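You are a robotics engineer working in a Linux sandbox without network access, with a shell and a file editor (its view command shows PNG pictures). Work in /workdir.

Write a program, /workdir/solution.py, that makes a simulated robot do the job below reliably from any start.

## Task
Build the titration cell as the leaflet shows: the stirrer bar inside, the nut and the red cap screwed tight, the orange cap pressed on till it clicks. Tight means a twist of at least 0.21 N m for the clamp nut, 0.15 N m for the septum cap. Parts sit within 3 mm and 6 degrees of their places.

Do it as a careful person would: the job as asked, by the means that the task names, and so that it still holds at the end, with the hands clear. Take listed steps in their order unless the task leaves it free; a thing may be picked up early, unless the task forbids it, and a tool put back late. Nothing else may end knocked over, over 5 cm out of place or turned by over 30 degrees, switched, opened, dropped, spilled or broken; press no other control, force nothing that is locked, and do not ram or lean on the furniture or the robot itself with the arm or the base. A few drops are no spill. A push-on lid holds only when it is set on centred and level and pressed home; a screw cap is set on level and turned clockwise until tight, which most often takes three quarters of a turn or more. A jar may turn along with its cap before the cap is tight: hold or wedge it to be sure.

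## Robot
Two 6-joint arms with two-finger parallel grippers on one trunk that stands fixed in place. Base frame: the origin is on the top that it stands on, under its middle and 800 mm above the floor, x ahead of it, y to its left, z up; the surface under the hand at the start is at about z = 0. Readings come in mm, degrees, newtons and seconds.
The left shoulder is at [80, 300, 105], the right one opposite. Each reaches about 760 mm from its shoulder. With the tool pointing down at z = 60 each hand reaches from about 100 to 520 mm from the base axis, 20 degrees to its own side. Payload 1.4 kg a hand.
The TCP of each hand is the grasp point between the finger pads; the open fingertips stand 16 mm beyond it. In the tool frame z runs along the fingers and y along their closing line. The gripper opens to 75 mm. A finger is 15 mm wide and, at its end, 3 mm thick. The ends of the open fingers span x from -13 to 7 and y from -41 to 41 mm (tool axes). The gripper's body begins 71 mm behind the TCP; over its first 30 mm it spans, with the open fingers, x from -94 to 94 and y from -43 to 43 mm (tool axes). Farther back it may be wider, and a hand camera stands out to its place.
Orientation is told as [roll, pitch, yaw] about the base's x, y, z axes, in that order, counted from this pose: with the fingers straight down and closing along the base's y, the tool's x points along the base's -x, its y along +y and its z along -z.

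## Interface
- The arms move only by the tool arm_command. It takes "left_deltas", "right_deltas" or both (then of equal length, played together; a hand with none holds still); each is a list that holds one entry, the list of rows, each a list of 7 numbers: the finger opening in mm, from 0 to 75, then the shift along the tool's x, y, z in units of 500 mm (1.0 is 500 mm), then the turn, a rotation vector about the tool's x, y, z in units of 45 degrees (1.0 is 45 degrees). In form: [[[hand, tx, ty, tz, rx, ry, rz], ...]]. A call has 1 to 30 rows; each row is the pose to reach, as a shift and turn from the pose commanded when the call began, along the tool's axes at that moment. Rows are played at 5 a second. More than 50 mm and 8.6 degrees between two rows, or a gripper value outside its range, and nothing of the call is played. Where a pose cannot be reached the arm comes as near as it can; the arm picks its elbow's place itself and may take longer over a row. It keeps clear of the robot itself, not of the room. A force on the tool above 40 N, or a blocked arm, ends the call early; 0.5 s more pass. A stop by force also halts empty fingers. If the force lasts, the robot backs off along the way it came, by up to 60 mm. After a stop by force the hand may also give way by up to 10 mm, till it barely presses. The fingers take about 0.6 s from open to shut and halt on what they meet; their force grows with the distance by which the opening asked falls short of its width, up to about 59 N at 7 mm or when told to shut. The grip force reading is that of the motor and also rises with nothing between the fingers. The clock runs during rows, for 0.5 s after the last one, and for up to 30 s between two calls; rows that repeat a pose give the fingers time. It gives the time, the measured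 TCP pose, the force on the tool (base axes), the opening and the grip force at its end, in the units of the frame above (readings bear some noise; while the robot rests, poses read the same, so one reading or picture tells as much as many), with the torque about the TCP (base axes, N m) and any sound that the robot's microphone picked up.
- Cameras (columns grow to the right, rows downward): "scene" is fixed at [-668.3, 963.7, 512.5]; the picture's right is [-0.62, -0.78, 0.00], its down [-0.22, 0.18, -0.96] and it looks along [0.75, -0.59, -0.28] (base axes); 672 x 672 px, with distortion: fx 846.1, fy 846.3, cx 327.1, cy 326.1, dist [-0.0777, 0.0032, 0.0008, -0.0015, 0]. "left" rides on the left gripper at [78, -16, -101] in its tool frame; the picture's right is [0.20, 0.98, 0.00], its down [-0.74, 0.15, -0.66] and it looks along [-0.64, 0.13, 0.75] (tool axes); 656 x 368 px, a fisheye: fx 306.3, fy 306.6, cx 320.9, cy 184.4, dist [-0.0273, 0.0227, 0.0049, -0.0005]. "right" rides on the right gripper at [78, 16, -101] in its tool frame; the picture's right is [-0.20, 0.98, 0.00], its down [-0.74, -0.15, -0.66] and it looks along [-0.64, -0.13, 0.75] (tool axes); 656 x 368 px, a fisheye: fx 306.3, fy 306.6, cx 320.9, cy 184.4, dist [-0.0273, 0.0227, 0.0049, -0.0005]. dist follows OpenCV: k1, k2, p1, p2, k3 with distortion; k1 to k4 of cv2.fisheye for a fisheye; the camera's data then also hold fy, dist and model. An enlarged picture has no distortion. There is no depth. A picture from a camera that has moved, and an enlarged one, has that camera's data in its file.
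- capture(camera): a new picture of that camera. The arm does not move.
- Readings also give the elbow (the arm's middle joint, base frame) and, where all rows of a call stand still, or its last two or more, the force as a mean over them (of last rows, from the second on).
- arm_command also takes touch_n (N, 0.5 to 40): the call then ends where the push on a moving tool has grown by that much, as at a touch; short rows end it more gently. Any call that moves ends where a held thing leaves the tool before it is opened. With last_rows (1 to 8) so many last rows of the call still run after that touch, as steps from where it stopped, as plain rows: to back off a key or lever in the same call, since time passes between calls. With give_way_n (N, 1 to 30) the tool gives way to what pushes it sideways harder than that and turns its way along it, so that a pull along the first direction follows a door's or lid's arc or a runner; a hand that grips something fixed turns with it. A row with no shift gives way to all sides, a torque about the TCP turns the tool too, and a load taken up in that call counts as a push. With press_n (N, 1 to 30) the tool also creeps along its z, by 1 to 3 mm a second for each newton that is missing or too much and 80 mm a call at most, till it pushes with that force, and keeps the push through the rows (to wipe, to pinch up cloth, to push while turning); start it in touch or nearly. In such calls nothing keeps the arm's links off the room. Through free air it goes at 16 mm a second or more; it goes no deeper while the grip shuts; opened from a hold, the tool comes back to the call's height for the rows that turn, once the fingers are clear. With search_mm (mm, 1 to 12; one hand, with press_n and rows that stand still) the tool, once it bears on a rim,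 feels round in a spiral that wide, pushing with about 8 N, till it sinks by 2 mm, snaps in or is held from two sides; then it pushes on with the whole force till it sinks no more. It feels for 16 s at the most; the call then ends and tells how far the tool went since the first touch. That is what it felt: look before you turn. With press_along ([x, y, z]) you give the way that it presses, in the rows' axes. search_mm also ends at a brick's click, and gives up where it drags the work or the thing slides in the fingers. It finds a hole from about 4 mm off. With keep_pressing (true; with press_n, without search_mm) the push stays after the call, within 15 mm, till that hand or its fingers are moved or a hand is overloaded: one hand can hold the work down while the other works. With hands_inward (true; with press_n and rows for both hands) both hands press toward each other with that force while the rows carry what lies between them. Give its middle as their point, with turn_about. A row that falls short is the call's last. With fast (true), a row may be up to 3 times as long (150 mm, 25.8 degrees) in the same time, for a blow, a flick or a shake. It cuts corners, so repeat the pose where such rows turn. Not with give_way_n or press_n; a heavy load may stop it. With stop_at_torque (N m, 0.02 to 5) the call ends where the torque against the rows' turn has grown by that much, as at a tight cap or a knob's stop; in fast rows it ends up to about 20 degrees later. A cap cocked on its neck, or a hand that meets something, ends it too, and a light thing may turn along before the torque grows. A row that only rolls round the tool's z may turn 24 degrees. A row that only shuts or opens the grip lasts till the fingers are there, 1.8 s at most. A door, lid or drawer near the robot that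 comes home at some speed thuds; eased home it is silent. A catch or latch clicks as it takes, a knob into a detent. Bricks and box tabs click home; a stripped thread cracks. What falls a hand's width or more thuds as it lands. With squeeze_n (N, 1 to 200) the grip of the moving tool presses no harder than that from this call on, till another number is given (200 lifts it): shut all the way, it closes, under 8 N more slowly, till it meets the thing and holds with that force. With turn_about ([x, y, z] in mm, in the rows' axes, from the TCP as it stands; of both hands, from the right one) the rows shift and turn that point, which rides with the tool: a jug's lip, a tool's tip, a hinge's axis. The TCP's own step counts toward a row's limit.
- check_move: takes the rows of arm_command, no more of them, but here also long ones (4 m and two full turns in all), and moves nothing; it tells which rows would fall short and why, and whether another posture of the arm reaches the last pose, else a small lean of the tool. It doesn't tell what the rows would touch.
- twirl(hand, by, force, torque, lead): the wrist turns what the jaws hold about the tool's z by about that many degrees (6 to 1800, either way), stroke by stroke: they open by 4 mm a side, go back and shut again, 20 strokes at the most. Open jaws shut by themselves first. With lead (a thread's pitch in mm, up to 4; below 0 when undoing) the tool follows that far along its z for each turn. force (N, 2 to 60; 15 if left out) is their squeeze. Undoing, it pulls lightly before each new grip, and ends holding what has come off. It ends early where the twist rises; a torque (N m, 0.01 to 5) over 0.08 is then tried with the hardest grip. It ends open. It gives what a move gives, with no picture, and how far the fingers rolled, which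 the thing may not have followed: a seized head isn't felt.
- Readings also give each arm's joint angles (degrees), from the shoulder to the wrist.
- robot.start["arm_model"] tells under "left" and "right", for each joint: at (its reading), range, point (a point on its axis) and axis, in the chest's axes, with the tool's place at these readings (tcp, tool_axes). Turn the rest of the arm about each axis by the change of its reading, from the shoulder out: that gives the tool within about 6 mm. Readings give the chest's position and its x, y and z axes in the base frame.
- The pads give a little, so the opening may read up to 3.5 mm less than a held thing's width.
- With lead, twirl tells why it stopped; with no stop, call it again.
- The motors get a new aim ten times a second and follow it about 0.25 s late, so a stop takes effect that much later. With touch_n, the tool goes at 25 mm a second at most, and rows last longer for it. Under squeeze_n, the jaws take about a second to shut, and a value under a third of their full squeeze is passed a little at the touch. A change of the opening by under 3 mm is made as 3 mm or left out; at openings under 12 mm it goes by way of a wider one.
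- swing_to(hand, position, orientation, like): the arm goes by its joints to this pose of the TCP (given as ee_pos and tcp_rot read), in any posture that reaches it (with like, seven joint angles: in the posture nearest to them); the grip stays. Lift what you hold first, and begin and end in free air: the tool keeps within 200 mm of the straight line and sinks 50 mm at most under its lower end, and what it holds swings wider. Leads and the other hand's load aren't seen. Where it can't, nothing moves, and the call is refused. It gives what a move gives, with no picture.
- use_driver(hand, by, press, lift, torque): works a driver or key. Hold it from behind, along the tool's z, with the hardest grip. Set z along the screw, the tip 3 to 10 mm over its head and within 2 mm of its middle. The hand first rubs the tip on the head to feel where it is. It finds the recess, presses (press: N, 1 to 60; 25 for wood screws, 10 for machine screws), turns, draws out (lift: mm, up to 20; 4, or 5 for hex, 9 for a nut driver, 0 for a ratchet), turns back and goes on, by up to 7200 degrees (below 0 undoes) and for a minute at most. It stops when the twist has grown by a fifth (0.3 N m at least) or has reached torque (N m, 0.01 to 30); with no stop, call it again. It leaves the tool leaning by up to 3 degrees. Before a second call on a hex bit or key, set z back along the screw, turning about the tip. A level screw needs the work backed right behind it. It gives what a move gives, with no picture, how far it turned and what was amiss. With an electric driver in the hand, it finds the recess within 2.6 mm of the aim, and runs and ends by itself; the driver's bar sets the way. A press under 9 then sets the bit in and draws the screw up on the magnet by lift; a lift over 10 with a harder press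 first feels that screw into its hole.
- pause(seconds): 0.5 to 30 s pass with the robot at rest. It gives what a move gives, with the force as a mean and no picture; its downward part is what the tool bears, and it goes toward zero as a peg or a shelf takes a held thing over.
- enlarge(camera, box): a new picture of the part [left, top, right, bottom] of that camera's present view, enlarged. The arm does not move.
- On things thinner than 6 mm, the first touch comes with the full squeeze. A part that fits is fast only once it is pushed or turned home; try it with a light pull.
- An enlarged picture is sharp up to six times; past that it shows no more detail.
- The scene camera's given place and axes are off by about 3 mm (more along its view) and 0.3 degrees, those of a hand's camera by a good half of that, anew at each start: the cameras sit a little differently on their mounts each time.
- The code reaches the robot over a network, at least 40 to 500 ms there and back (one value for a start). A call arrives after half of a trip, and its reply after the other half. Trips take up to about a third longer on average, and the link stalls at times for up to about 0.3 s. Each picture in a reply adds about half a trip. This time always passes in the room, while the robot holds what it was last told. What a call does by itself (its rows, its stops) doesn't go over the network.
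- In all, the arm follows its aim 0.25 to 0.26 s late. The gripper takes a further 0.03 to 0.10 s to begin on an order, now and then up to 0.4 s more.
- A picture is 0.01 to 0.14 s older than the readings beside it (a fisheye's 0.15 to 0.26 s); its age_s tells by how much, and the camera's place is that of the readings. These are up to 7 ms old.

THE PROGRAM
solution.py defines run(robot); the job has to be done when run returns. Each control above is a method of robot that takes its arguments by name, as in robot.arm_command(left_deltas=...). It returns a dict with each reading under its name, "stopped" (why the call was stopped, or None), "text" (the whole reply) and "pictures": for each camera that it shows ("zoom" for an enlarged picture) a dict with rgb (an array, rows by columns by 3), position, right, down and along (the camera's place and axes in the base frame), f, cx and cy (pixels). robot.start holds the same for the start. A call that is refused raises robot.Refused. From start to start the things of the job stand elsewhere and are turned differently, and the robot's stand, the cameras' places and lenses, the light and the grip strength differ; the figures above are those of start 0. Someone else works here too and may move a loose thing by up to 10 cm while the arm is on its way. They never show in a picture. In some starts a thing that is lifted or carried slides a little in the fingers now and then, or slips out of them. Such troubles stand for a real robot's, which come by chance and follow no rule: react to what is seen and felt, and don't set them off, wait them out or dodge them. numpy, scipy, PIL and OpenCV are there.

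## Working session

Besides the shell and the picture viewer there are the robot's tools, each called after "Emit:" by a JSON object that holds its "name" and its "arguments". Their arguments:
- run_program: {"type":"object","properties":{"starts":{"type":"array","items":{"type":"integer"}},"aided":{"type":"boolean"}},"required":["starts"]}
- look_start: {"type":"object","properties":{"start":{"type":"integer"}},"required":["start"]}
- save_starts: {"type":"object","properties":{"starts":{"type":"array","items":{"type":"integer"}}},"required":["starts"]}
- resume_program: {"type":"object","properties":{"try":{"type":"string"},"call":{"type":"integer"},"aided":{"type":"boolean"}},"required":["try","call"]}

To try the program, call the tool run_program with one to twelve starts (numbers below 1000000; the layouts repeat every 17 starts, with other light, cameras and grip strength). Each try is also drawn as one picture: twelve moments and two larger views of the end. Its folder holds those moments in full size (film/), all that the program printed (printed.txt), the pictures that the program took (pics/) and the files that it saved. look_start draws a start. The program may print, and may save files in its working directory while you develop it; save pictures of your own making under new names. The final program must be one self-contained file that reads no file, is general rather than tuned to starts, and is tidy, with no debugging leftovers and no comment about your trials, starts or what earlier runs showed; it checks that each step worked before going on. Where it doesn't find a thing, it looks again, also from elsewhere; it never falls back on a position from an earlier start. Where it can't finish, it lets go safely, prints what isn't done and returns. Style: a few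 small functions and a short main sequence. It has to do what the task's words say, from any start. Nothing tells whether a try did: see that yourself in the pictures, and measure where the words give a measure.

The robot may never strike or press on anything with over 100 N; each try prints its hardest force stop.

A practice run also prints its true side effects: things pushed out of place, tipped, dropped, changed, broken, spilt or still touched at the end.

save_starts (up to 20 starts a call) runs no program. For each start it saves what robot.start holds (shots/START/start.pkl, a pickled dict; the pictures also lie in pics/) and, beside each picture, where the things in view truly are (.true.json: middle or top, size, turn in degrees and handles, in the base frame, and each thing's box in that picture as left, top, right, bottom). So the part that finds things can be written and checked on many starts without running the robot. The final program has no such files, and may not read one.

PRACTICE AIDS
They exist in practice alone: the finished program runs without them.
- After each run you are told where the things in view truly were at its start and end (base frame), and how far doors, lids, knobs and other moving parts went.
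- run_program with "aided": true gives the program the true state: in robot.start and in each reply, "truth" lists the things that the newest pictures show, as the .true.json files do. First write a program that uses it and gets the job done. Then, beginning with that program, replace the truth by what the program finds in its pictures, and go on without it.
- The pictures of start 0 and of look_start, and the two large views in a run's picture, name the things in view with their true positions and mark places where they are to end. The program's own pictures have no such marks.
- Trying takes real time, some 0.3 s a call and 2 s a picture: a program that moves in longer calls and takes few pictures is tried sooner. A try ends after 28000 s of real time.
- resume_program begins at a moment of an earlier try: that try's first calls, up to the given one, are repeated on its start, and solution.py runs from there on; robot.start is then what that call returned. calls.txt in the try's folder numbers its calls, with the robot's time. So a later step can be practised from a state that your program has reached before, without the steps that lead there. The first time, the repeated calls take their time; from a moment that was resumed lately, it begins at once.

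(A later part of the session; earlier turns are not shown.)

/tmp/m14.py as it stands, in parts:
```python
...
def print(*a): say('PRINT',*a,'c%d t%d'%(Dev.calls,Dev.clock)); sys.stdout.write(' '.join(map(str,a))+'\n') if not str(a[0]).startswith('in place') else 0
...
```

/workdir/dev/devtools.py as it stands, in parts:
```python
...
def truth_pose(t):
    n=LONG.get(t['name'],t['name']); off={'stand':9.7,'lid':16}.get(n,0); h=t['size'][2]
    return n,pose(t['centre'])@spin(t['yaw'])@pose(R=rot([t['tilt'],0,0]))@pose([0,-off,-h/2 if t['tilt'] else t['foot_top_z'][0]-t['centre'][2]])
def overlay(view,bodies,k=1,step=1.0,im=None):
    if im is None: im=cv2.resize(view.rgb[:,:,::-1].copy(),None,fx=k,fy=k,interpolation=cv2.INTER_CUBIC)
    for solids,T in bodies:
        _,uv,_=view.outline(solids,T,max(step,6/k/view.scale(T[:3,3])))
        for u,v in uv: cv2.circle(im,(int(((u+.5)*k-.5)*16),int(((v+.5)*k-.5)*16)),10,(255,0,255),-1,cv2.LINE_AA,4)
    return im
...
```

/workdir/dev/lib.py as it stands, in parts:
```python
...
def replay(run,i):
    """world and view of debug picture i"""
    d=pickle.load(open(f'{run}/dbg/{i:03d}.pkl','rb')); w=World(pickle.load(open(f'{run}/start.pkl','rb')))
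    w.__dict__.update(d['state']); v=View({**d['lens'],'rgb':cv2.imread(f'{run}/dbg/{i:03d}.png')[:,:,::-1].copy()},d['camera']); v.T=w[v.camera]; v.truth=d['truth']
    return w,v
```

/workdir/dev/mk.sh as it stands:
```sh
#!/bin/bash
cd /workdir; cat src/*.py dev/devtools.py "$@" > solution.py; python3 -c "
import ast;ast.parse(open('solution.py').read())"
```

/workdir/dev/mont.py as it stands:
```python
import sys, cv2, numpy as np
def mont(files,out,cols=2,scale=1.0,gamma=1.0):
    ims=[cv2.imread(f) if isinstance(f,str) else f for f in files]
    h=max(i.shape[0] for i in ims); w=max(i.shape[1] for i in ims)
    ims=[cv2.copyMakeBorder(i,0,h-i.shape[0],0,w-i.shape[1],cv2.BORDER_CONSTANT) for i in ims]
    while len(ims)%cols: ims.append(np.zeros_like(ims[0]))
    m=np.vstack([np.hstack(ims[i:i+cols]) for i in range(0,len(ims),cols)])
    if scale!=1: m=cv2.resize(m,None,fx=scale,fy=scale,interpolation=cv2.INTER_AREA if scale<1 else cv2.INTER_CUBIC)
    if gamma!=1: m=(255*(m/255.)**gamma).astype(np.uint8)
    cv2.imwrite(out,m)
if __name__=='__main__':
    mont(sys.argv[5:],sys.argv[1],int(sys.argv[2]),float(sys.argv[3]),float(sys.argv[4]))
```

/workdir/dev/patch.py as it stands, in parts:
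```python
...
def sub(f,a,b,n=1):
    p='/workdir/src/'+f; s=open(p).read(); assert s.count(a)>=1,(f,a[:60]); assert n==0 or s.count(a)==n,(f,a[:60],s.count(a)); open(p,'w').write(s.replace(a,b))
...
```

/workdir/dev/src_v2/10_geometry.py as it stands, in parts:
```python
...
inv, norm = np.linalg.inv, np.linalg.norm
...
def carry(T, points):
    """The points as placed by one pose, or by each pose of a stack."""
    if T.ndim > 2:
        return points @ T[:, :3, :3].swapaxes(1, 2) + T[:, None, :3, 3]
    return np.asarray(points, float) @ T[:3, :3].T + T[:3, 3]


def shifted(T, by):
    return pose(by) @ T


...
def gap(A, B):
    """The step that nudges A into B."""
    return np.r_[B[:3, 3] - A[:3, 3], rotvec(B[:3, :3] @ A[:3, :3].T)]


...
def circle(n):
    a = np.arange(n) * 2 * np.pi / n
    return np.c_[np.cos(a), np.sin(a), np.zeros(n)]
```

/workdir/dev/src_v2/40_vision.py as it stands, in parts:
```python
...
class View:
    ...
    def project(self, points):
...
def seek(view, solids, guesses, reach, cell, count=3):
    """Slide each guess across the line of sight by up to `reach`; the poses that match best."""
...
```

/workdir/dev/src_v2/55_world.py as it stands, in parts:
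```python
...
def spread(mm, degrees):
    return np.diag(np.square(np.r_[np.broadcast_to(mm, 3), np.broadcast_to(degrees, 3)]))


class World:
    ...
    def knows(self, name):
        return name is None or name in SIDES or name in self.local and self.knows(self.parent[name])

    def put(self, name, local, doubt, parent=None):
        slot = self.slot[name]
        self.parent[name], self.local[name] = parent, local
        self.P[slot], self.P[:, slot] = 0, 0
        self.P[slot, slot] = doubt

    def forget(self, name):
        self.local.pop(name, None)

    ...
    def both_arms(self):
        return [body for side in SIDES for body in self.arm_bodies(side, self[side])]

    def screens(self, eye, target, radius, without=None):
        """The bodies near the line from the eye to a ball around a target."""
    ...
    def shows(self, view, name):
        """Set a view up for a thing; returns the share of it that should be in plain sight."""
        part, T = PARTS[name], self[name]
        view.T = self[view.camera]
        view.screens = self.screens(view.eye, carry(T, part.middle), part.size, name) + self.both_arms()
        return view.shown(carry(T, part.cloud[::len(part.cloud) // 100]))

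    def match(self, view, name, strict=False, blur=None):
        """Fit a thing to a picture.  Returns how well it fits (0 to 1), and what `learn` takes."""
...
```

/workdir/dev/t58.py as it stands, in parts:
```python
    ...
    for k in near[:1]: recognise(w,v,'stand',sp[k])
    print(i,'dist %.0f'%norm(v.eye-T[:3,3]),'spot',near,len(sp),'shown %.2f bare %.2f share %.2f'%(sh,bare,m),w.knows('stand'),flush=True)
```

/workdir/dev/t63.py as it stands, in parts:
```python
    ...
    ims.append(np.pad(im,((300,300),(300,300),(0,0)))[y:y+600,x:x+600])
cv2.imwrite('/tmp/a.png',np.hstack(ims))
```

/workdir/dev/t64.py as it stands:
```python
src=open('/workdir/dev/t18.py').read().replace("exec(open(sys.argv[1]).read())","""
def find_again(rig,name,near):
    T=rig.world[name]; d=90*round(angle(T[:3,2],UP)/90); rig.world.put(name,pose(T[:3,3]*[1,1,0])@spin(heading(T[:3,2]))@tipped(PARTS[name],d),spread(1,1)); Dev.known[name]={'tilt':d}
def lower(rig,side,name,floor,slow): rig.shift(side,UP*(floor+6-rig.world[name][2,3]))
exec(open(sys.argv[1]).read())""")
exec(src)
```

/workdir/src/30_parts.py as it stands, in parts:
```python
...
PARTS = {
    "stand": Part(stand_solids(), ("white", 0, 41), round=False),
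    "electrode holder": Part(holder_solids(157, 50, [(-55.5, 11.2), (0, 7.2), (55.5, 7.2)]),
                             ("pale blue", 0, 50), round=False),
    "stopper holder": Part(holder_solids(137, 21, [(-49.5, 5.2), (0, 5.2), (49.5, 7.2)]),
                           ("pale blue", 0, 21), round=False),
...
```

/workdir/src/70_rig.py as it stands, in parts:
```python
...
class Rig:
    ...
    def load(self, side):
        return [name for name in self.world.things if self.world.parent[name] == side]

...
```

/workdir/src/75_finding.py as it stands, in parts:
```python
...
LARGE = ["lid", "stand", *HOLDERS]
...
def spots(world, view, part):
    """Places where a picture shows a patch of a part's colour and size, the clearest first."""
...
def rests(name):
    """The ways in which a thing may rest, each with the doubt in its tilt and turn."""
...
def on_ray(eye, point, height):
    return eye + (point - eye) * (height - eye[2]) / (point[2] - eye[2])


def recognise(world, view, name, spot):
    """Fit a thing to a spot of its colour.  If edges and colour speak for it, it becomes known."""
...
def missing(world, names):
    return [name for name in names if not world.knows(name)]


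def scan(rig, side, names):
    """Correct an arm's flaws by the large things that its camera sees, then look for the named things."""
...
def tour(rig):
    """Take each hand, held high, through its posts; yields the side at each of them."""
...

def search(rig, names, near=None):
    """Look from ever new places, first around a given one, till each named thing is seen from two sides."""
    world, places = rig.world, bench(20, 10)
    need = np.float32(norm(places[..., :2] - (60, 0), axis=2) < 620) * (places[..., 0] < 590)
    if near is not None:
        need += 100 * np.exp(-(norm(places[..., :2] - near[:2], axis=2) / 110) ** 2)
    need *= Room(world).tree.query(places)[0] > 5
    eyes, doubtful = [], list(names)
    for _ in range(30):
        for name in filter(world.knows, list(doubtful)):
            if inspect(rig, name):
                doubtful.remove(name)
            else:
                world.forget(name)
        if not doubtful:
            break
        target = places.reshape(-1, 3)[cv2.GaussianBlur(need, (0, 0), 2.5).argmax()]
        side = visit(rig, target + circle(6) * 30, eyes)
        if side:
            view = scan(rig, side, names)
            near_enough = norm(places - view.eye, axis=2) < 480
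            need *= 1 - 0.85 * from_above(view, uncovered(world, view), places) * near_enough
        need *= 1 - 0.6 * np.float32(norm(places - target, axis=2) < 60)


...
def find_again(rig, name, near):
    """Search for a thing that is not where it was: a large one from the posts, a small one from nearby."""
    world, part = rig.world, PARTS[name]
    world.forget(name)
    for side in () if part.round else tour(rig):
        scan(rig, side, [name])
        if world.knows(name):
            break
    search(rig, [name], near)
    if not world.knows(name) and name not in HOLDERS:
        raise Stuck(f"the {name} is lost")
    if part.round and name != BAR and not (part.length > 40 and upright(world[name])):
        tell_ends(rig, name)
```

```bash
cd /workdir && cat dev/t49.py; python3 - <<'PY'
import pickle,glob
last=None
for f in sorted(glob.glob('runs/033_start410/dbg/*.pkl')):
    d=pickle.load(open(f,'rb')); t=d['truth'].get('stand')
    if t:
        c=(t['centre'],t['yaw'])
        if c!=last: print(f,d['call'],c)
        last=c; lastf=(f,d['call'])
    
PY
sed -n 1,60p runs/033_start410/log.txt | cut -c1-170
```

```text
exec(open('/workdir/dev/lib.py').read())
run=sys.argv[1]; a,b=int(sys.argv[2]),int(sys.argv[3])
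def trace(run):
    with open(run+'/trace.pkl','rb') as f:
        while True:
            try: yield pickle.load(f)
            except EOFError: return
np.set_printoptions(precision=0,suppress=True,linewidth=200)
if __name__=='__main__':
  for c,kw,r in trace(run):
    if a<=c<=b:
        side=[s for s in SIDES if s+'_deltas' in kw][0]; rows=np.array(kw[side+'_deltas'][0])
        st=[t for t in r.get('truth',[]) if t['name']=='titration stand']
        print(c,side[0],len(rows),'t%.0f'%r['clock'],np.array(r[side+'_ee_pos']),np.array(r[side+'_tcp_rot']),'q',np.array(r[side+'_joint angles']),'F',np.array(r[side+'_wrist_force']),st and (st[0]['centre'][:2],st[0]['yaw']),(r['stopped'] or '')[:30])
runs/033_start410/dbg/001.pkl 10 ([340.0, 150.0, 67.0], -90.0)
runs/033_start410/dbg/022.pkl 88 ([328.0, 200.0, 67.0], -93.0)
  i1 lid FOUND [312. 570.  26.] [287.0, 553.0, 24.0]
  i3 electrode holder FOUND [ 372. -100.   25.] [381.0, -110.0, 25.0]
  i3 stopper holder no [246. -83.  10.] [260.0, -90.0, 11.0]
  i4 stand FOUND [334. 108.  21.] [340.0, 150.0, 67.0]
  i4 stopper holder FOUND [246. -68.  10.] [260.0, -90.0, 11.0]
  p7 r electrode holder 0.83 [17.1  4.1 -0.8 -0.5 -0.6  0.9] chi 1 est-true [-14.3 -12.6   0. ] 0
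  p7 r stopper holder 0.67 [-1.1 -5.7  0.9 -0.3 -0.1  0.3] chi 1 est-true [-4.6  1.4 -0.5] 0
  p8 r stand 0.62 [ 2.4 -3.5 -1.7  0.1  0.6 -0.3] chi 2 est-true [ 0.6 -0.5 -0.5] 0
  p8 r stopper holder 0.71 [-0.8 -0.8  1.6 -0.1  0.   0.2] chi 1 est-true [-1.5  2.8 -0.5] 0
  p9 r electrode holder 0.71 [ 3.1 -6.5 -2.2 -0.5  0.2 -0.5] chi 3 est-true [-0.9  1.6  0. ] 0
  p9 r stopper holder 0.76 [ 0.2 -0.1  0.8  0.1  0.1  0.1] chi 0 est-true [-0.7  0.2 -0.5] 0
  p11 l lid 0.69 [-0.4 -1.1  2.4  0.2  0.   0.1] chi 1 est-true [ 0.1  1.9 -0.8] 0
  p12 l stand 0.71 [-2.4 -0.6 -0.6 -0.4  0.3 -0.4] chi 2 est-true [ 2.6  1.  -0.5] 0
  p13 l electrode holder 0.75 [ 1.1 -0.1  0.5 -0.  -0.1  0. ] chi 0 est-true [-0.1 -1.7  0. ] 0
  p13 l stopper holder 0.62 [ 0.9 -0.1 -0.5  0.1  0.  -0. ] chi 1 est-true [ 0.1 -0.8 -0.5] 0
  p14 l stand 0.73 [-0.3 -0.9 -0.8 -0.2  0.1  0. ] chi 0 est-true [ 3.8 -0.6 -0.5] 0
  p14 l stopper holder 0.64 [ 0.5 -0.1 -0.4  0.  -0.1 -0. ] chi 0 est-true [ 0.1 -1.2 -0.4] 0
  p17 r electrode holder 0.84 [-1.   2.  -0.2  0.   0.1  0.2] chi 1 est-true [-0.1 -2.6  0. ] 0
  p17 r stopper holder 0.69 [-0.3 -0.2  0.7 -0.1 -0.1  0. ] chi 0 est-true [ 0.2 -0.9 -0.4] 0
  p18 r stand 0.67 [ 2.  -0.8 -0.2  0.1 -0.1 -0.2] chi 1 est-true [ 3.5 -0.4 -0.5] 0
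  p18 r stopper holder 0.72 [-0.7 -0.1  1.5 -0.1 -0.   0.1] chi 0 est-true [ 0.6 -0.3 -0.4] 0
  p19 r electrode holder 0.73 [ 0.6 -0.9 -0.5 -0.   0.1 -0.2] chi 1 est-true [ 0.5 -1.3  0. ] 0
  p19 r stopper holder 0.77 [-0.  -0.1  0.5  0.1  0.1  0. ] chi 0 est-true [ 0.8 -0.6 -0.4] 0
  p21 l lid 0.74 [-4.9 -1.7  4.   0.1  0.5  1.3] chi 10 est-true [ 1.9  2.2 -0.8] 0
inspect lid True c85
  p22 l stand 0.16 [ 0.5 -0.3  0.6 -0.4 -0.6 -0.4] chi 5 est-true [ 15.  -50.1  -0.6] 0
  p22 l stand 0.16 [ 0.5 -0.3  0.7 -0.4 -0.7 -0.3] chi 1 est-true [ 15.  -50.1  -0.6] 0
  p23 l stand 0.14 [-2.7  4.9 -5.8  0.6  0.4  0.5] chi 19 est-true [ 15.  -50.1  -0.6] 0
  p23 l stand 0.16 [-3.   4.9 -5.8  0.5  0.5  0.2] chi 5 est-true [ 15.  -50.1  -0.6] 0
inspect stand False c91
  p24 r electrode holder 0.66 [ 1.8  3.3  3.5 -0.7 -1.2 -0.1] chi 8 est-true [ 0.2 -1.6  0. ] 0
inspect electrode holder True c96
  p25 r stopper holder 0.79 [-1.2 -0.7  2.4  0.6  0.6  0.1] chi 4 est-true [ 1.  -1.  -0.4] 0
inspect stopper holder True c100
  p26 r electrode holder 0.46 [-1.1  2.3 -7.4 -0.2  0.6  0.1] chi 7 est-true [ 0.9 -1.8  0. ] 0
  p26 r electrode holder 0.47 [-0.6  2.5 -7.7 -0.1  0.6  0.2] chi 3 est-true [ 0.9 -1.8  0. ] 0
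  p28 l stopper holder 0.76 [-1.9 -0.5  2.9 -0.3  0.2 -0.2] chi 1 est-true [ 1.1 -1.5 -0.4] 0
  p31 l lid 0.71 [ 1.8 -1.9  0.2  0.1 -0.1 -0.1] chi 1 est-true [ 0.9  1.4 -0.8] 0
  p32 l electrode holder 0.62 [ 1.7 -1.4  0.7 -0.4  0.1  0.3] chi 2 est-true [ 1.3 -2.9  0. ] 0
  p32 l stopper holder 0.66 [ 0.1 -2.  -0.4 -0.2  0.1  0.2] chi 2 est-true [ 1.3 -2.8 -0.4] 0
  p33 r stopper holder 0.43 [ -9.8   4.8 -10.3  -0.    1.2   0.1] chi 14 est-true  
  p33 r stopper holder 0.32 [-1.5  3.3 -2.3 -0.1 -0.1  0.3] chi 1 est-true  
  p35 l lid 0.73 [ 0.5 -0.6  1.8  0.2  0.  -0.1] chi 1 est-true [ 2.5  0.7 -0.8] 0
  p37 r electrode holder 0.59 [-2.   1.3  1.3  0.1  0.2  0.2] chi 1 est-true [ 0.8 -3.  -0. ] 0
  p37 r stopper holder 0.76 [-0.2 -0.5  0.4  0.   0.1 -0.1] chi 0 est-true [ 1.5 -2.3 -0.4] 0
  p39 l lid 0.68 [-1.   0.7  0.8  0.2  0.1  0.1] chi 0 est-true [ 2.2  0.7 -0.8] 0
  p41 l electrode holder 0.54 [-0.3 -4.6 -0.  -0.3  0.  -0.3] chi 2 est-true [ 1.3 -2.4 -0. ] 0
  p41 l electrode holder 0.58 [ 0.3 -6.  -0.5 -0.6  0.1 -0.6] chi 2 est-true [ 1.3 -2.4 -0. ] 0
  p41 l stopper holder 0.72 [-0.8 -4.   0.9 -0.4 -0.  -0.3] chi 3 est-true [ 1.4 -2.4 -0.4] 0
  p44 l lid 0.72 [ 1.4  0.1  0.2  0.  -0.  -0. ] chi 0 est-true [ 1.8  0.4 -0.8] 0
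  p47 l lid 0.70 [-0.8  0.4  1.   0.2  0.1  0. ] chi 0 est-true [ 2.   0.6 -0.8] 0
  p48 r electrode holder 0.68 [-0.2 -0.8  2.9  0.3 -0.   0.2] chi 2 est-true [ 1.2 -2.3 -0. ] 0
  p48 r stopper holder 0.77 [-0.4  0.1  0.8  0.   0.3 -0.1] chi 1 est-true [ 1.4 -2.3 -0.4] 0
  i48 stand no [319. 181.  21.] [328.0, 200.0, 67.0]
  p51 l lid 0.69 [ 2.4 -0.2  0.1  0.  -0.  -0.1] chi 1 est-true [ 1.8  0.9 -0.8] 0
  p52 r stopper holder 0.33 [ 2.2 -2.6  3.3  0.  -0.3 -0.2] chi 2 est-true  
  p52 r stopper holder 0.35 [ 10.5 -14.9  20.1   0.6  -2.1  -1.4] chi 17 est-true  
  p53 r stopper holder 0.74 [-0.8  1.5 -1.5 -0.1  0.   0.1] chi 1 est-true [ 1.7 -2.3 -0.4] 0
  p55 l lid 0.68 [-0.8  0.5  0.3  0.1  0.   0.1] chi 0 est-true [ 2.   1.4 -0.8] 0
  p56 l lid 0.68 [-0.8 -0.3  1.1  0.1  0.1 -0. ] chi 0 est-true [ 2.   1.4 -0.8] 0
```

```bash
cd /workdir && python3 dev/t49.py runs/033_start410 66 90 | cut -c1-200; sed -n 60,120p runs/033_start410/log.txt | cut -c1-150; cat runs/033_start410/printed.txt | tail -5
```

```text
66 r 6 t167 [ 313. -306.  250.] [ 26. -14. -73.] q [-10. -20.   0.  96.  75.  90.  60.] F [-1. -0.  0.] ([340.0, 150.0], -90.0) 
69 r 15 t172 [237. -92. 261.] [ 29.  -0. -50.] q [ 41. -20.   0.  96.  75.  90.  90.] F [ 0. -1.  0.] ([340.0, 150.0], -90.0) 
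72 r 7 t176 [166. -36. 269.] [ 28.  10. -48.] q [ 60. -20.   0.  96.  75.  90. 110.] F [ 1.  0. -0.] ([340.0, 150.0], -90.0) 
75 r 30 t186 [ 251. -169.  240.] [ -5. -28.  47.] q [ 36. -20.   0.  96.  75.  90. -10.] F [ 0.  1. -1.] ([340.0, 150.0], -90.0) 
76 r 22 t191 [ 328. -249.  261.] [-29.  -0. 109.] q [ 20. -20.   0.  96.  75.  90. -89.] F [ 0.  0. -0.] ([340.0, 150.0], -90.0) 
79 r 10 t196 [ 332. -388.  268.] [-27.  10.  98.] q [ -10.  -20.    0.   96.   75.   90. -110.] F [ 1. -0.  1.] ([340.0, 150.0], -90.0) 
82 r 18 t202 [ 229. -496.  254.] [-28. -10.  33.] q [-40. -20.   0.  96.  75.  90. -71.] F [-1.  0.  0.] ([340.0, 150.0], -90.0) 
84 l 26 t214 [240. 493. 173.] [ -0. -11.  72.] q [-48.  -2.   0.  94.  77.  94.  23.] F [-0. -2. -0.] ([340.0, 150.0], -90.0) 
87 l 25 t225 [233. 166. 189.] [  1. -23.  -2.] q [ 42. -18.   0. 105.  76. 105.  38.] F [ 1. -1.  0.] ([328.0, 200.0], -93.0) 
90 l 14 t235 [295. 250. 188.] [  1. -24. -62.] q [  7. -13.   0. 101.  77.  71. -53.] F [-1. -0. -1.] ([328.0, 200.0], -93.0) 
  p56 l lid 0.68 [-0.8 -0.3  1.1  0.1  0.1 -0. ] chi 0 est-true [ 2.   1.4 -0.8] 0
  i57 red cap FOUND [265. 301.  10.] [263.0, 299.0, 11.0]
  i65 orange cap FOUND [377.  39.   8.] [375.0, 41.0, 8.0]
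                          ~~~~~^^^^^^
  File "solution.py", line 1331, in rests
    return ways + [([tipped(part, 180)], (0.2, 0.2, 1))] * (part.length < 40 and name != BAR)
                  ~~~~~~~~~~~~~~~~~~~~~~~~~~~~~~~~~~~~~~~^~~~~~~~~~~~~~~~~~~~~~~~~~~~~~~~~~~~
TypeError: can't multiply sequence by non-int of type 'numpy.bool'
```

```bash
cd /workdir && cat > /tmp/t.py <<'PY'
exec(open('/workdir/dev/lib.py').read())
run='runs/033_start410'
for i in range(22,66):
    w,v=replay(run,i); t=v.truth.get('stand')
    if not t or v.lens.get('model')!='fisheye': continue
    T=truth_pose(t)[1]; w.forget('stand'); sp=spots(w,v,PARTS['stand'])[:5]
    near=[k for k,s in enumerate(sp) if norm(s[:2]-T[:2,3])<70]
    w.put('stand',T,spread(4,2)); sh=w.shows(v,'stand'); m=w.match(v,'stand',True)[0]
    v.screens=w.both_arms(); w.forget('stand')
    for k in near[:1]: recognise(w,v,'stand',sp[k])
    print(i,'dist %.0f'%norm(v.eye-T[:3,3]),'spot',near,len(sp),'shown %.2f share %.2f'%(sh,m),w.knows('stand'),flush=True)
PY
OMP_NUM_THREADS=1 python3 /tmp/t.py
```

```text
26 dist 552 spot [] 4 shown 0.00 share 0.00 False
27 dist 330 spot [] 0 shown 0.00 share 0.00 False
28 dist 286 spot [0] 2 shown 0.96 share 0.79 False
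29 dist 685 spot [] 2 shown 0.00 share 0.00 False
30 dist 607 spot [0] 2 shown 0.65 share 0.66 False
31 dist 590 spot [] 1 shown 0.00 share 0.00 False
32 dist 271 spot [1] 5 shown 0.22 share 0.80 False
33 dist 717 spot [] 2 shown 0.00 share 0.00 False
34 dist 673 spot [] 3 shown 0.17 share 0.54 False
35 dist 303 spot [] 2 shown 0.00 share 0.35 False
36 dist 766 spot [] 3 shown 0.00 share 0.00 False
37 dist 653 spot [] 4 shown 1.00 share 0.68 False
38 dist 577 spot [] 2 shown 0.21 share 0.47 False
39 dist 241 spot [] 3 shown 0.32 share 0.83 False
40 dist 783 spot [] 3 shown 0.00 share 0.00 False
41 dist 300 spot [] 2 shown 0.00 share 0.00 False
42 dist 634 spot [] 5 shown 0.00 share 0.00 False
43 dist 357 spot [] 2 shown 0.39 share 0.73 False
44 dist 629 spot [] 2 shown 0.19 share 0.44 False
45 dist 780 spot [] 4 shown 0.00 share 0.00 False
46 dist 304 spot [1] 5 shown 0.68 share 0.78 False
47 dist 236 spot [] 3 shown 0.13 share 0.65 False
48 dist 554 spot [1] 4 shown 0.78 share 0.57 False
49 dist 684 spot [] 3 shown 0.00 share 0.00 False
50 dist 363 spot [] 2 shown 0.38 share 0.72 False
51 dist 641 spot [] 2 shown 0.11 share 0.48 False
52 dist 744 spot [] 3 shown 0.00 share 0.00 False
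53 dist 645 spot [] 5 shown 1.00 share 0.69 False
54 dist 416 spot [0] 3 shown 0.33 share 0.67 False
55 dist 242 spot [] 3 shown 0.34 share 0.83 False
56 dist 335 spot [] 0 shown 0.00 share 0.00 False
64 dist 418 spot [] 1 shown 0.75 share 0.71 False
```

```bash
cd /workdir && cat src/40_vision.py && cat > /tmp/t.py <<'PY'
exec(open('/workdir/dev/lib.py').read())
run='runs/033_start410'
w,v=replay(run,28); T=truth_pose(v.truth['stand'])[1]; w.forget('stand'); part=PARTS['stand']; sp=spots(w,v,part)[:5]
print(sp,carry(T,part.mark),part.mark_radius,v.eye)
poses,_=rests('stand')[0]; spot=sp[0]
guesses = [shifted(G, on_ray(v.eye, spot, mark[2]) - mark) for G in poses for mark in [carry(G, part.mark)]]
v.screens = w.screens(v.eye, spot, 2 * part.size) + w.both_arms()
S=seek(v, part.solids, guesses, 4 + part.mark_radius * 0.7, 0.3 + part.size / 50, 4)
for s in S: print(gap(T,s))
im=overlay(v,[(part.solids,T)],k=2); u=v.project(sp)*2
for p in u: cv2.circle(im,tuple(p.astype(int)),8,(0,255,0),2)
cv2.imwrite('/tmp/a.png',im)
PY
OMP_NUM_THREADS=1 python3 /tmp/t.py
```

```text
# ---------------------------------------------------------------- pictures and edge fitting

class View:
    """One picture with its camera, and the bodies that may stand in the way."""

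    def __init__(self, picture, camera=None):
        axes = np.c_[picture["right"], picture["down"], picture["along"]]
        self.T = pose(picture["position"], Rotation.from_matrix(axes).as_matrix())
        self.lens, self.rgb, self.camera, self.screens = picture, picture["rgb"], camera, []
        self.size = np.array(self.rgb.shape[1::-1])
        self.smooth = cv2.GaussianBlur(self.rgb.astype(np.float32), (0, 0), 0.9)
        sample = self.smooth[::3, ::3]
        self.cast = np.median((sample + 4) / (sample.mean(2, keepdims=True) + 4), axis=(0, 1))
        self.grain = max(2.5, 2.5 * np.percentile(norm(self.smooth[::3, 2::3] - self.smooth[::3, :-2:3], axis=2), 40))

    @property
    def eye(self):
        return self.T[:3, 3]

    def project(self, points):
        p = (np.asarray(points) - self.eye) @ self.T[:3, :3]
        xy, k = p[..., :2] / np.maximum(p[..., 2:], 1e-3), self.lens.get("dist")
        if self.lens.get("model") == "fisheye":
            t = np.arctan2(norm(p[..., :2], axis=-1, keepdims=True), p[..., 2:])
            xy = unit(p[..., :2]) * t * np.polyval([*k[3::-1], 1], np.minimum(t, 1.5) ** 2)
        elif k is not None:
            x, y, r2 = xy[..., 0], xy[..., 1], np.minimum((xy ** 2).sum(-1), 2.5)
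            scale = 1 + k[0] * r2 + k[1] * r2 ** 2 + k[4] * r2 ** 3
            xy = np.stack([x * scale + 2 * k[2] * x * y + k[3] * (r2 + 2 * x * x),
                           y * scale + 2 * k[3] * x * y + k[2] * (r2 + 2 * y * y)], -1)
        f = self.lens["f"]
        return xy * [f, self.lens.get("fy", f)] + [self.lens["cx"] - 0.5, self.lens["cy"] - 0.5]

    def slopes(self, points):
        """Pixels per mm for shifts of the points along x, y and z, as (n, 3, 2)."""
        return (self.project(points[:, None] + 0.1 * np.eye(3)) - self.project(points)[:, None]) * 10

    def scale(self, point):
        """Pixels per mm across the line of sight at a point."""
        return np.sqrt(np.linalg.svd(self.slopes(np.array([point]))[0])[1].prod()) + 1e-6

    def inside(self, uv, margin=3):
        return ((uv > margin) & (uv < self.size - margin)).all(-1)

    def shown(self, points):
        """The share of some points that lie in the picture with nothing in front of them."""
        return np.mean(self.inside(self.project(points)) & ~hidden(self.eye, points, self.screens))

    def outline(self, solids, T, step):
        """The edges of a body that show in this picture: points, pixels, normals in the picture."""
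        eye = carry(inv(T), self.eye)
        points, along, out = (np.vstack(x) for x in zip(*(e for s in solids for e in s.edges(eye, step))))
        probes, points = carry(T, points + 0.2 * out), carry(T, points)
        uv = self.project(points)
        keep = self.inside(uv)
        keep[keep] = ~hidden(self.eye, probes[keep], [(solids, T)] + self.screens)
        tangent = unit(self.project(points[keep] + 0.1 * along[keep] @ T[:3, :3].T) - uv[keep])
        return points[keep], uv[keep], tangent[:, ::-1] * [1, -1]

    def crossings(self, uv, normals, reach):
        """Where edges of the picture cross each normal, and how clear they are (0 to 1)."""
        s = np.arange(-reach - 2, reach + 3)
        sideways = normals[:, ::-1] * [1, -1]
        line = uv[:, None] + normals[:, None] * s[:, None]
        profile = sum(cv2.remap(self.smooth, (line + sideways[:, None] * k).astype(np.float32), None,
                                cv2.INTER_LINEAR, borderMode=cv2.BORDER_REPLICATE)
                      for k in (-3, -1.5, 0, 1.5, 3)) / 5
        g = norm(profile[:, 2:] - profile[:, :-2], axis=2)
        before, here, after = g[:, :-2], g[:, 1:-1], g[:, 2:]
        peak = (here > before) & (here >= after)
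        offsets = s[2:-2] + np.where(peak, 0.5 * (after - before) / (2 * here - before - after + 1e-9), 0)
        grain = self.grain * np.sqrt((profile[:, 2:-2].mean(2) + 30) / 110)
        return offsets, peak * here ** 3 / (here ** 3 + grain ** 3)


def edge_equations(view, solids, T, blur):
    """Normal equations for the nudge that lays a body's edges on the picture's, and which edges are found."""
    scale = view.scale(T[:3, 3])
    points, uv, normals = view.outline(solids, T, max(1.0, 4 / scale))
    if len(points) < 6:
        return np.zeros((6, 6)), np.zeros(6), normals, np.zeros(len(points))
    sigma = max(blur * scale, 0.9)
    offsets, clear = view.crossings(uv, normals, int(3 * sigma) + 1)
    pull = clear * np.exp(-0.5 * (offsets / sigma) ** 2)
    total = pull.sum(1)
    miss, weight = (pull * offsets).sum(1) / (total + 1e-9), total / (total + 0.25)
    along = np.einsum("nij,nj->ni", view.slopes(points), normals)
    J = np.c_[along, np.radians(np.cross(points - T[:3, 3], along))]
    weight = weight / (2 * sigma) ** 2
    return J.T @ (J * weight[:, None]), J.T @ (weight * miss), normals, pull.max(1)


def fit(view, solids, T, expected, doubt, coarse, strict):
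    """Refine a pose against a prior.  Returns it, its information and the share of edges found:
    of all edges or, if strict, of those that run in the direction in which the fewest are found."""
    prior = inv(doubt)
    for blur in np.geomspace(coarse, 0.15, 14):
        H, b, normals, found = edge_equations(view, solids, T, blur)
        T = nudged(T, np.linalg.solve(H + prior, b + prior @ gap(T, expected)))
    shares = np.linalg.eigvals(np.linalg.solve(normals.T @ normals + 3 * np.eye(2), normals.T * found @ normals))
    return T, H, shares.real.min() if strict else found.sum() / (len(found) + 10)


def edge_maps(view, shrink, bins=8):
    """How clearly an edge of each direction passes near each pixel of the shrunken picture."""
    small = cv2.resize(np.sqrt(view.smooth + 8) * 16, None, fx=shrink, fy=shrink, interpolation=cv2.INTER_AREA)
    gx, gy = cv2.Sobel(small, -1, 1, 0, scale=0.25), cv2.Sobel(small, -1, 0, 1, scale=0.25)
    xx, xy, yy = (gx * gx).sum(2), (gx * gy).sum(2), (gy * gy).sum(2)
    power, direction = np.hypot(xx - yy, 2 * xy), np.arctan2(2 * xy, xx - yy)
    clear = power / (power + (2.5 * np.sqrt(np.median(power)) + 6) ** 2)
    maps = [clear * np.exp(4 * (np.cos(direction - 2 * np.pi * k / bins) - 1)) for k in range(bins)]
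    maps = [cv2.GaussianBlur(m.astype(np.float32), (0, 0), 0.9) for m in maps]
    return [m - 0.6 * cv2.blur(m, (11, 11)) for m in maps]


def seek(view, solids, guesses, reach, cell, count=3):
    """Slide each guess across the line of sight by up to `reach`; the poses that match best."""
    scale = view.scale(guesses[0][:3, 3])
    shrink = min(1.0, 1 / (cell * scale))
    n = int(reach * scale * shrink) + 1
    maps = [np.pad(m, n) for m in edge_maps(view, shrink)]
    found = []
    for T in guesses:
        points, uv, normals = view.outline(solids, T, 2 / (scale * shrink))
        if len(points) < 10:
            continue
        bins = np.round(np.arctan2(normals[:, 1], normals[:, 0]) * len(maps) / np.pi).astype(int) % len(maps)
        cells = np.unique(np.c_[((uv + 0.5) * shrink).astype(int), bins], axis=0)
        score = sum(maps[k][v:v + 2 * n + 1, u:u + 2 * n + 1] for u, v, k in cells
                    if v + 2 * n < maps[0].shape[0] and u + 2 * n < maps[0].shape[1]) / (len(cells) + 10)
        for v, u in np.argwhere(score == cv2.dilate(score, np.ones((5, 5)))):
            found.append((score[v, u], T, points.mean(0), np.array([u - n, v - n]) / shrink))
    found.sort(key=lambda f: -f[0])
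    return [shifted(T, np.linalg.pinv(view.slopes(centre[None])[0].T) @ pixels)
            for _, T, centre, pixels in found[:count]]

[[304.24 137.15  20.5 ]
 [718.03 107.59  20.5 ]] [328.  200.   20.5] 73.89181280764251 [349.12 344.67 245.23]
[-10.93 -40.73 -26.14   0.     0.    -7.  ]
[-10.38 -48.85 -27.36   0.     0.    93.  ]
[-12.06 -48.8  -27.28   0.     0.    83.  ]
[ -8.85 -42.07 -26.94   0.     0.     3.  ]
```

View /tmp/a.png

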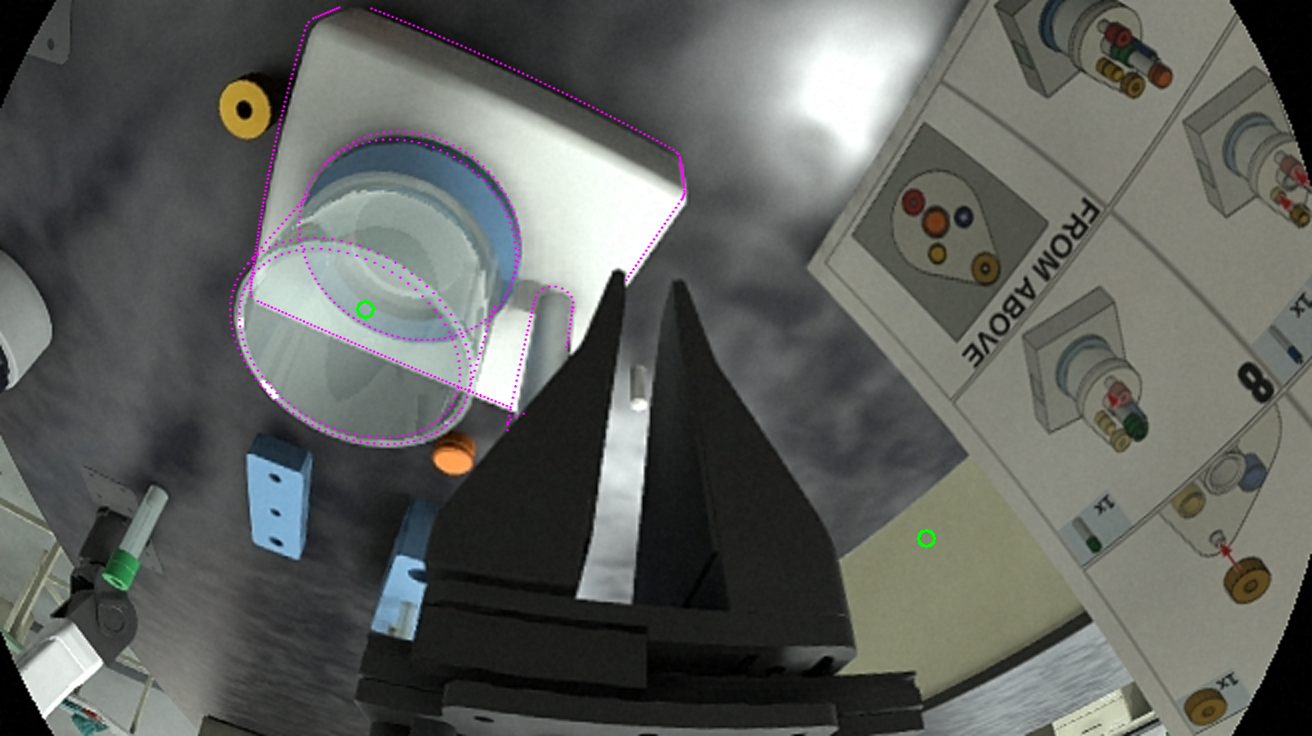

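```bash
cd /workdir && python3 - <<'PY'
exec(open('/workdir/dev/patch.py').read())
sub('75_finding.py','''def search(rig, names, near=None):
    """Look from ever new places, first around a given one, till each named thing is seen from two sides."""
''','''def sweep(rig, names):
    """Look from the posts, which suit large things best, till none of the named ones is missing."""
    for side in tour(rig):
        scan(rig, side, names)
        if not missing(rig.world, names):
            break


def search(rig, names, near=None):
    """Look from ever new places, first around a given one, till each named thing is seen from two sides."""
''')
sub('75_finding.py','''    for _ in range(30):
        for name in filter(world.knows, list(doubtful)):''','''    for attempt in range(33):
        for name in filter(world.knows, list(doubtful)):''')
sub('75_finding.py','''        if not doubtful:
            break
        target =''','''        if not doubtful:
            break
        if attempt % 11 == 0 and set(doubtful) & set(LARGE):
            sweep(rig, names)
            continue
        target =''')
sub('75_finding.py','''    """Search for a thing that is not where it was: a large one from the posts, a small one from nearby."""
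    world, part = rig.world, PARTS[name]
    world.forget(name)
    for side in () if part.round else tour(rig):
        scan(rig, side, [name])
        if world.knows(name):
            break
    search''','''    """Search for a thing that is not where it was, and see how it lies now."""
    world, part = rig.world, PARTS[name]
    world.forget(name)
    search''')
PY
export OMP_NUM_THREADS=1; (timeout 500 python3 dev/t37.py 2>&1 | tail -5) & (cat dev/main12.py dev/main14.py > /tmp/m14.py; timeout 500 python3 dev/t64.py /tmp/m14.py 3 2>&1 | tail -8); wait
```

```text
numpy/_core/fromnumeric.py:3860: RuntimeWarning: Mean of empty slice.
  return _methods._mean(a, axis=axis, dtype=dtype,
numpy/_core/_methods.py:144: RuntimeWarning: invalid value encountered in scalar divide
  ret = ret.dtype.type(ret / rcount)
orange cap A90 B180 C90 D90
clamp nut A90 B180 C90
septum A90 B180 C90
['stand', 'electrode holder', 'stopper holder', 'leaflet', 'stirrer bar', 'lid', 'clamp nut', 'septum', 'red cap', 'yellow stopper', 'blue electrode', 'green electrode', 'drying tube', 'orange cap'] 279
300
```

```bash
cd /workdir && dev/mk.sh dev/main12.py dev/main14.py
```

```text
(no output)
```

Emit:
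{"name": "run_program", "arguments": {"starts": [400], "aided": true}}

```text
start 400: the program ran to its end; ended at 1842 s after 782 calls; force stops 0; side effects: none; picture: runs/034_start400/film.png
truly, at the start (base frame, mm): titration stand middle [340.0, -150.0, 67.0], turned -90.0 degrees; cell lid middle [113.0, -129.0, 24.0], turned -155.0 degrees; stirrer bar middle [343.0, -246.0, 15.0], turned 35.0 degrees; septum middle [297.0, -313.0, 8.0], turned -13.0 degrees; yellow stopper middle [377.0, -460.0, 16.0], turned 8.0 degrees; blue indicator electrode middle [474.0, -285.0, 65.0], turned -99.0 degrees; green generator electrode middle [467.0, -153.0, 49.0], turned -96.0 degrees; drying tube middle [465.0, -341.0, 69.0], turned -99.0 degrees; clamp nut middle [568.0, -96.0, 9.0], turned -27.0 degrees; septum cap middle [329.0, 254.0, 11.0], turned -113.0 degrees; drying tube cap middle [197.0, -341.0, 8.0], turned -161.0 degrees; electrode holder middle [473.0, -285.0, 25.0], turned -99.0 degrees; stopper holder middle [260.0, -390.0, 11.0], turned -90.0 degrees; leaflet middle [582.0, 167.0, 133.0], turned -89.0 degrees
truly, at the end (base frame, mm): titration stand middle [340.0, -150.0, 67.0], turned -90.0 degrees; cell lid middle [113.0, -129.0, 24.0], turned -155.0 degrees; stirrer bar middle [343.0, -246.0, 15.0], turned 35.0 degrees; septum middle [297.0, -313.0, 8.0], turned -13.0 degrees; yellow stopper middle [146.0, 6.0, 9.0], turned -2.0 degrees; blue indicator electrode middle [474.0, -285.0, 65.0], turned -99.0 degrees; green generator electrode middle [467.0, -153.0, 49.0], turned -96.0 degrees; drying tube middle [465.0, -341.0, 69.0], turned -99.0 degrees; clamp nut middle [568.0, -96.0, 9.0], turned -27.0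 degrees; septum cap middle [245.0, 30.0, 13.0], turned -91.0 degrees; drying tube cap middle [383.0, -459.0, 8.0], turned -145.0 degrees; stopper holder middle [260.0, -390.0, 11.0], turned -90.0 degrees; electrode holder middle [473.0, -285.0, 25.0], turned -99.0 degrees
red cap A90 B180 C90 D90
yellow stopper A90 B180 C90
orange cap A180 C180
```

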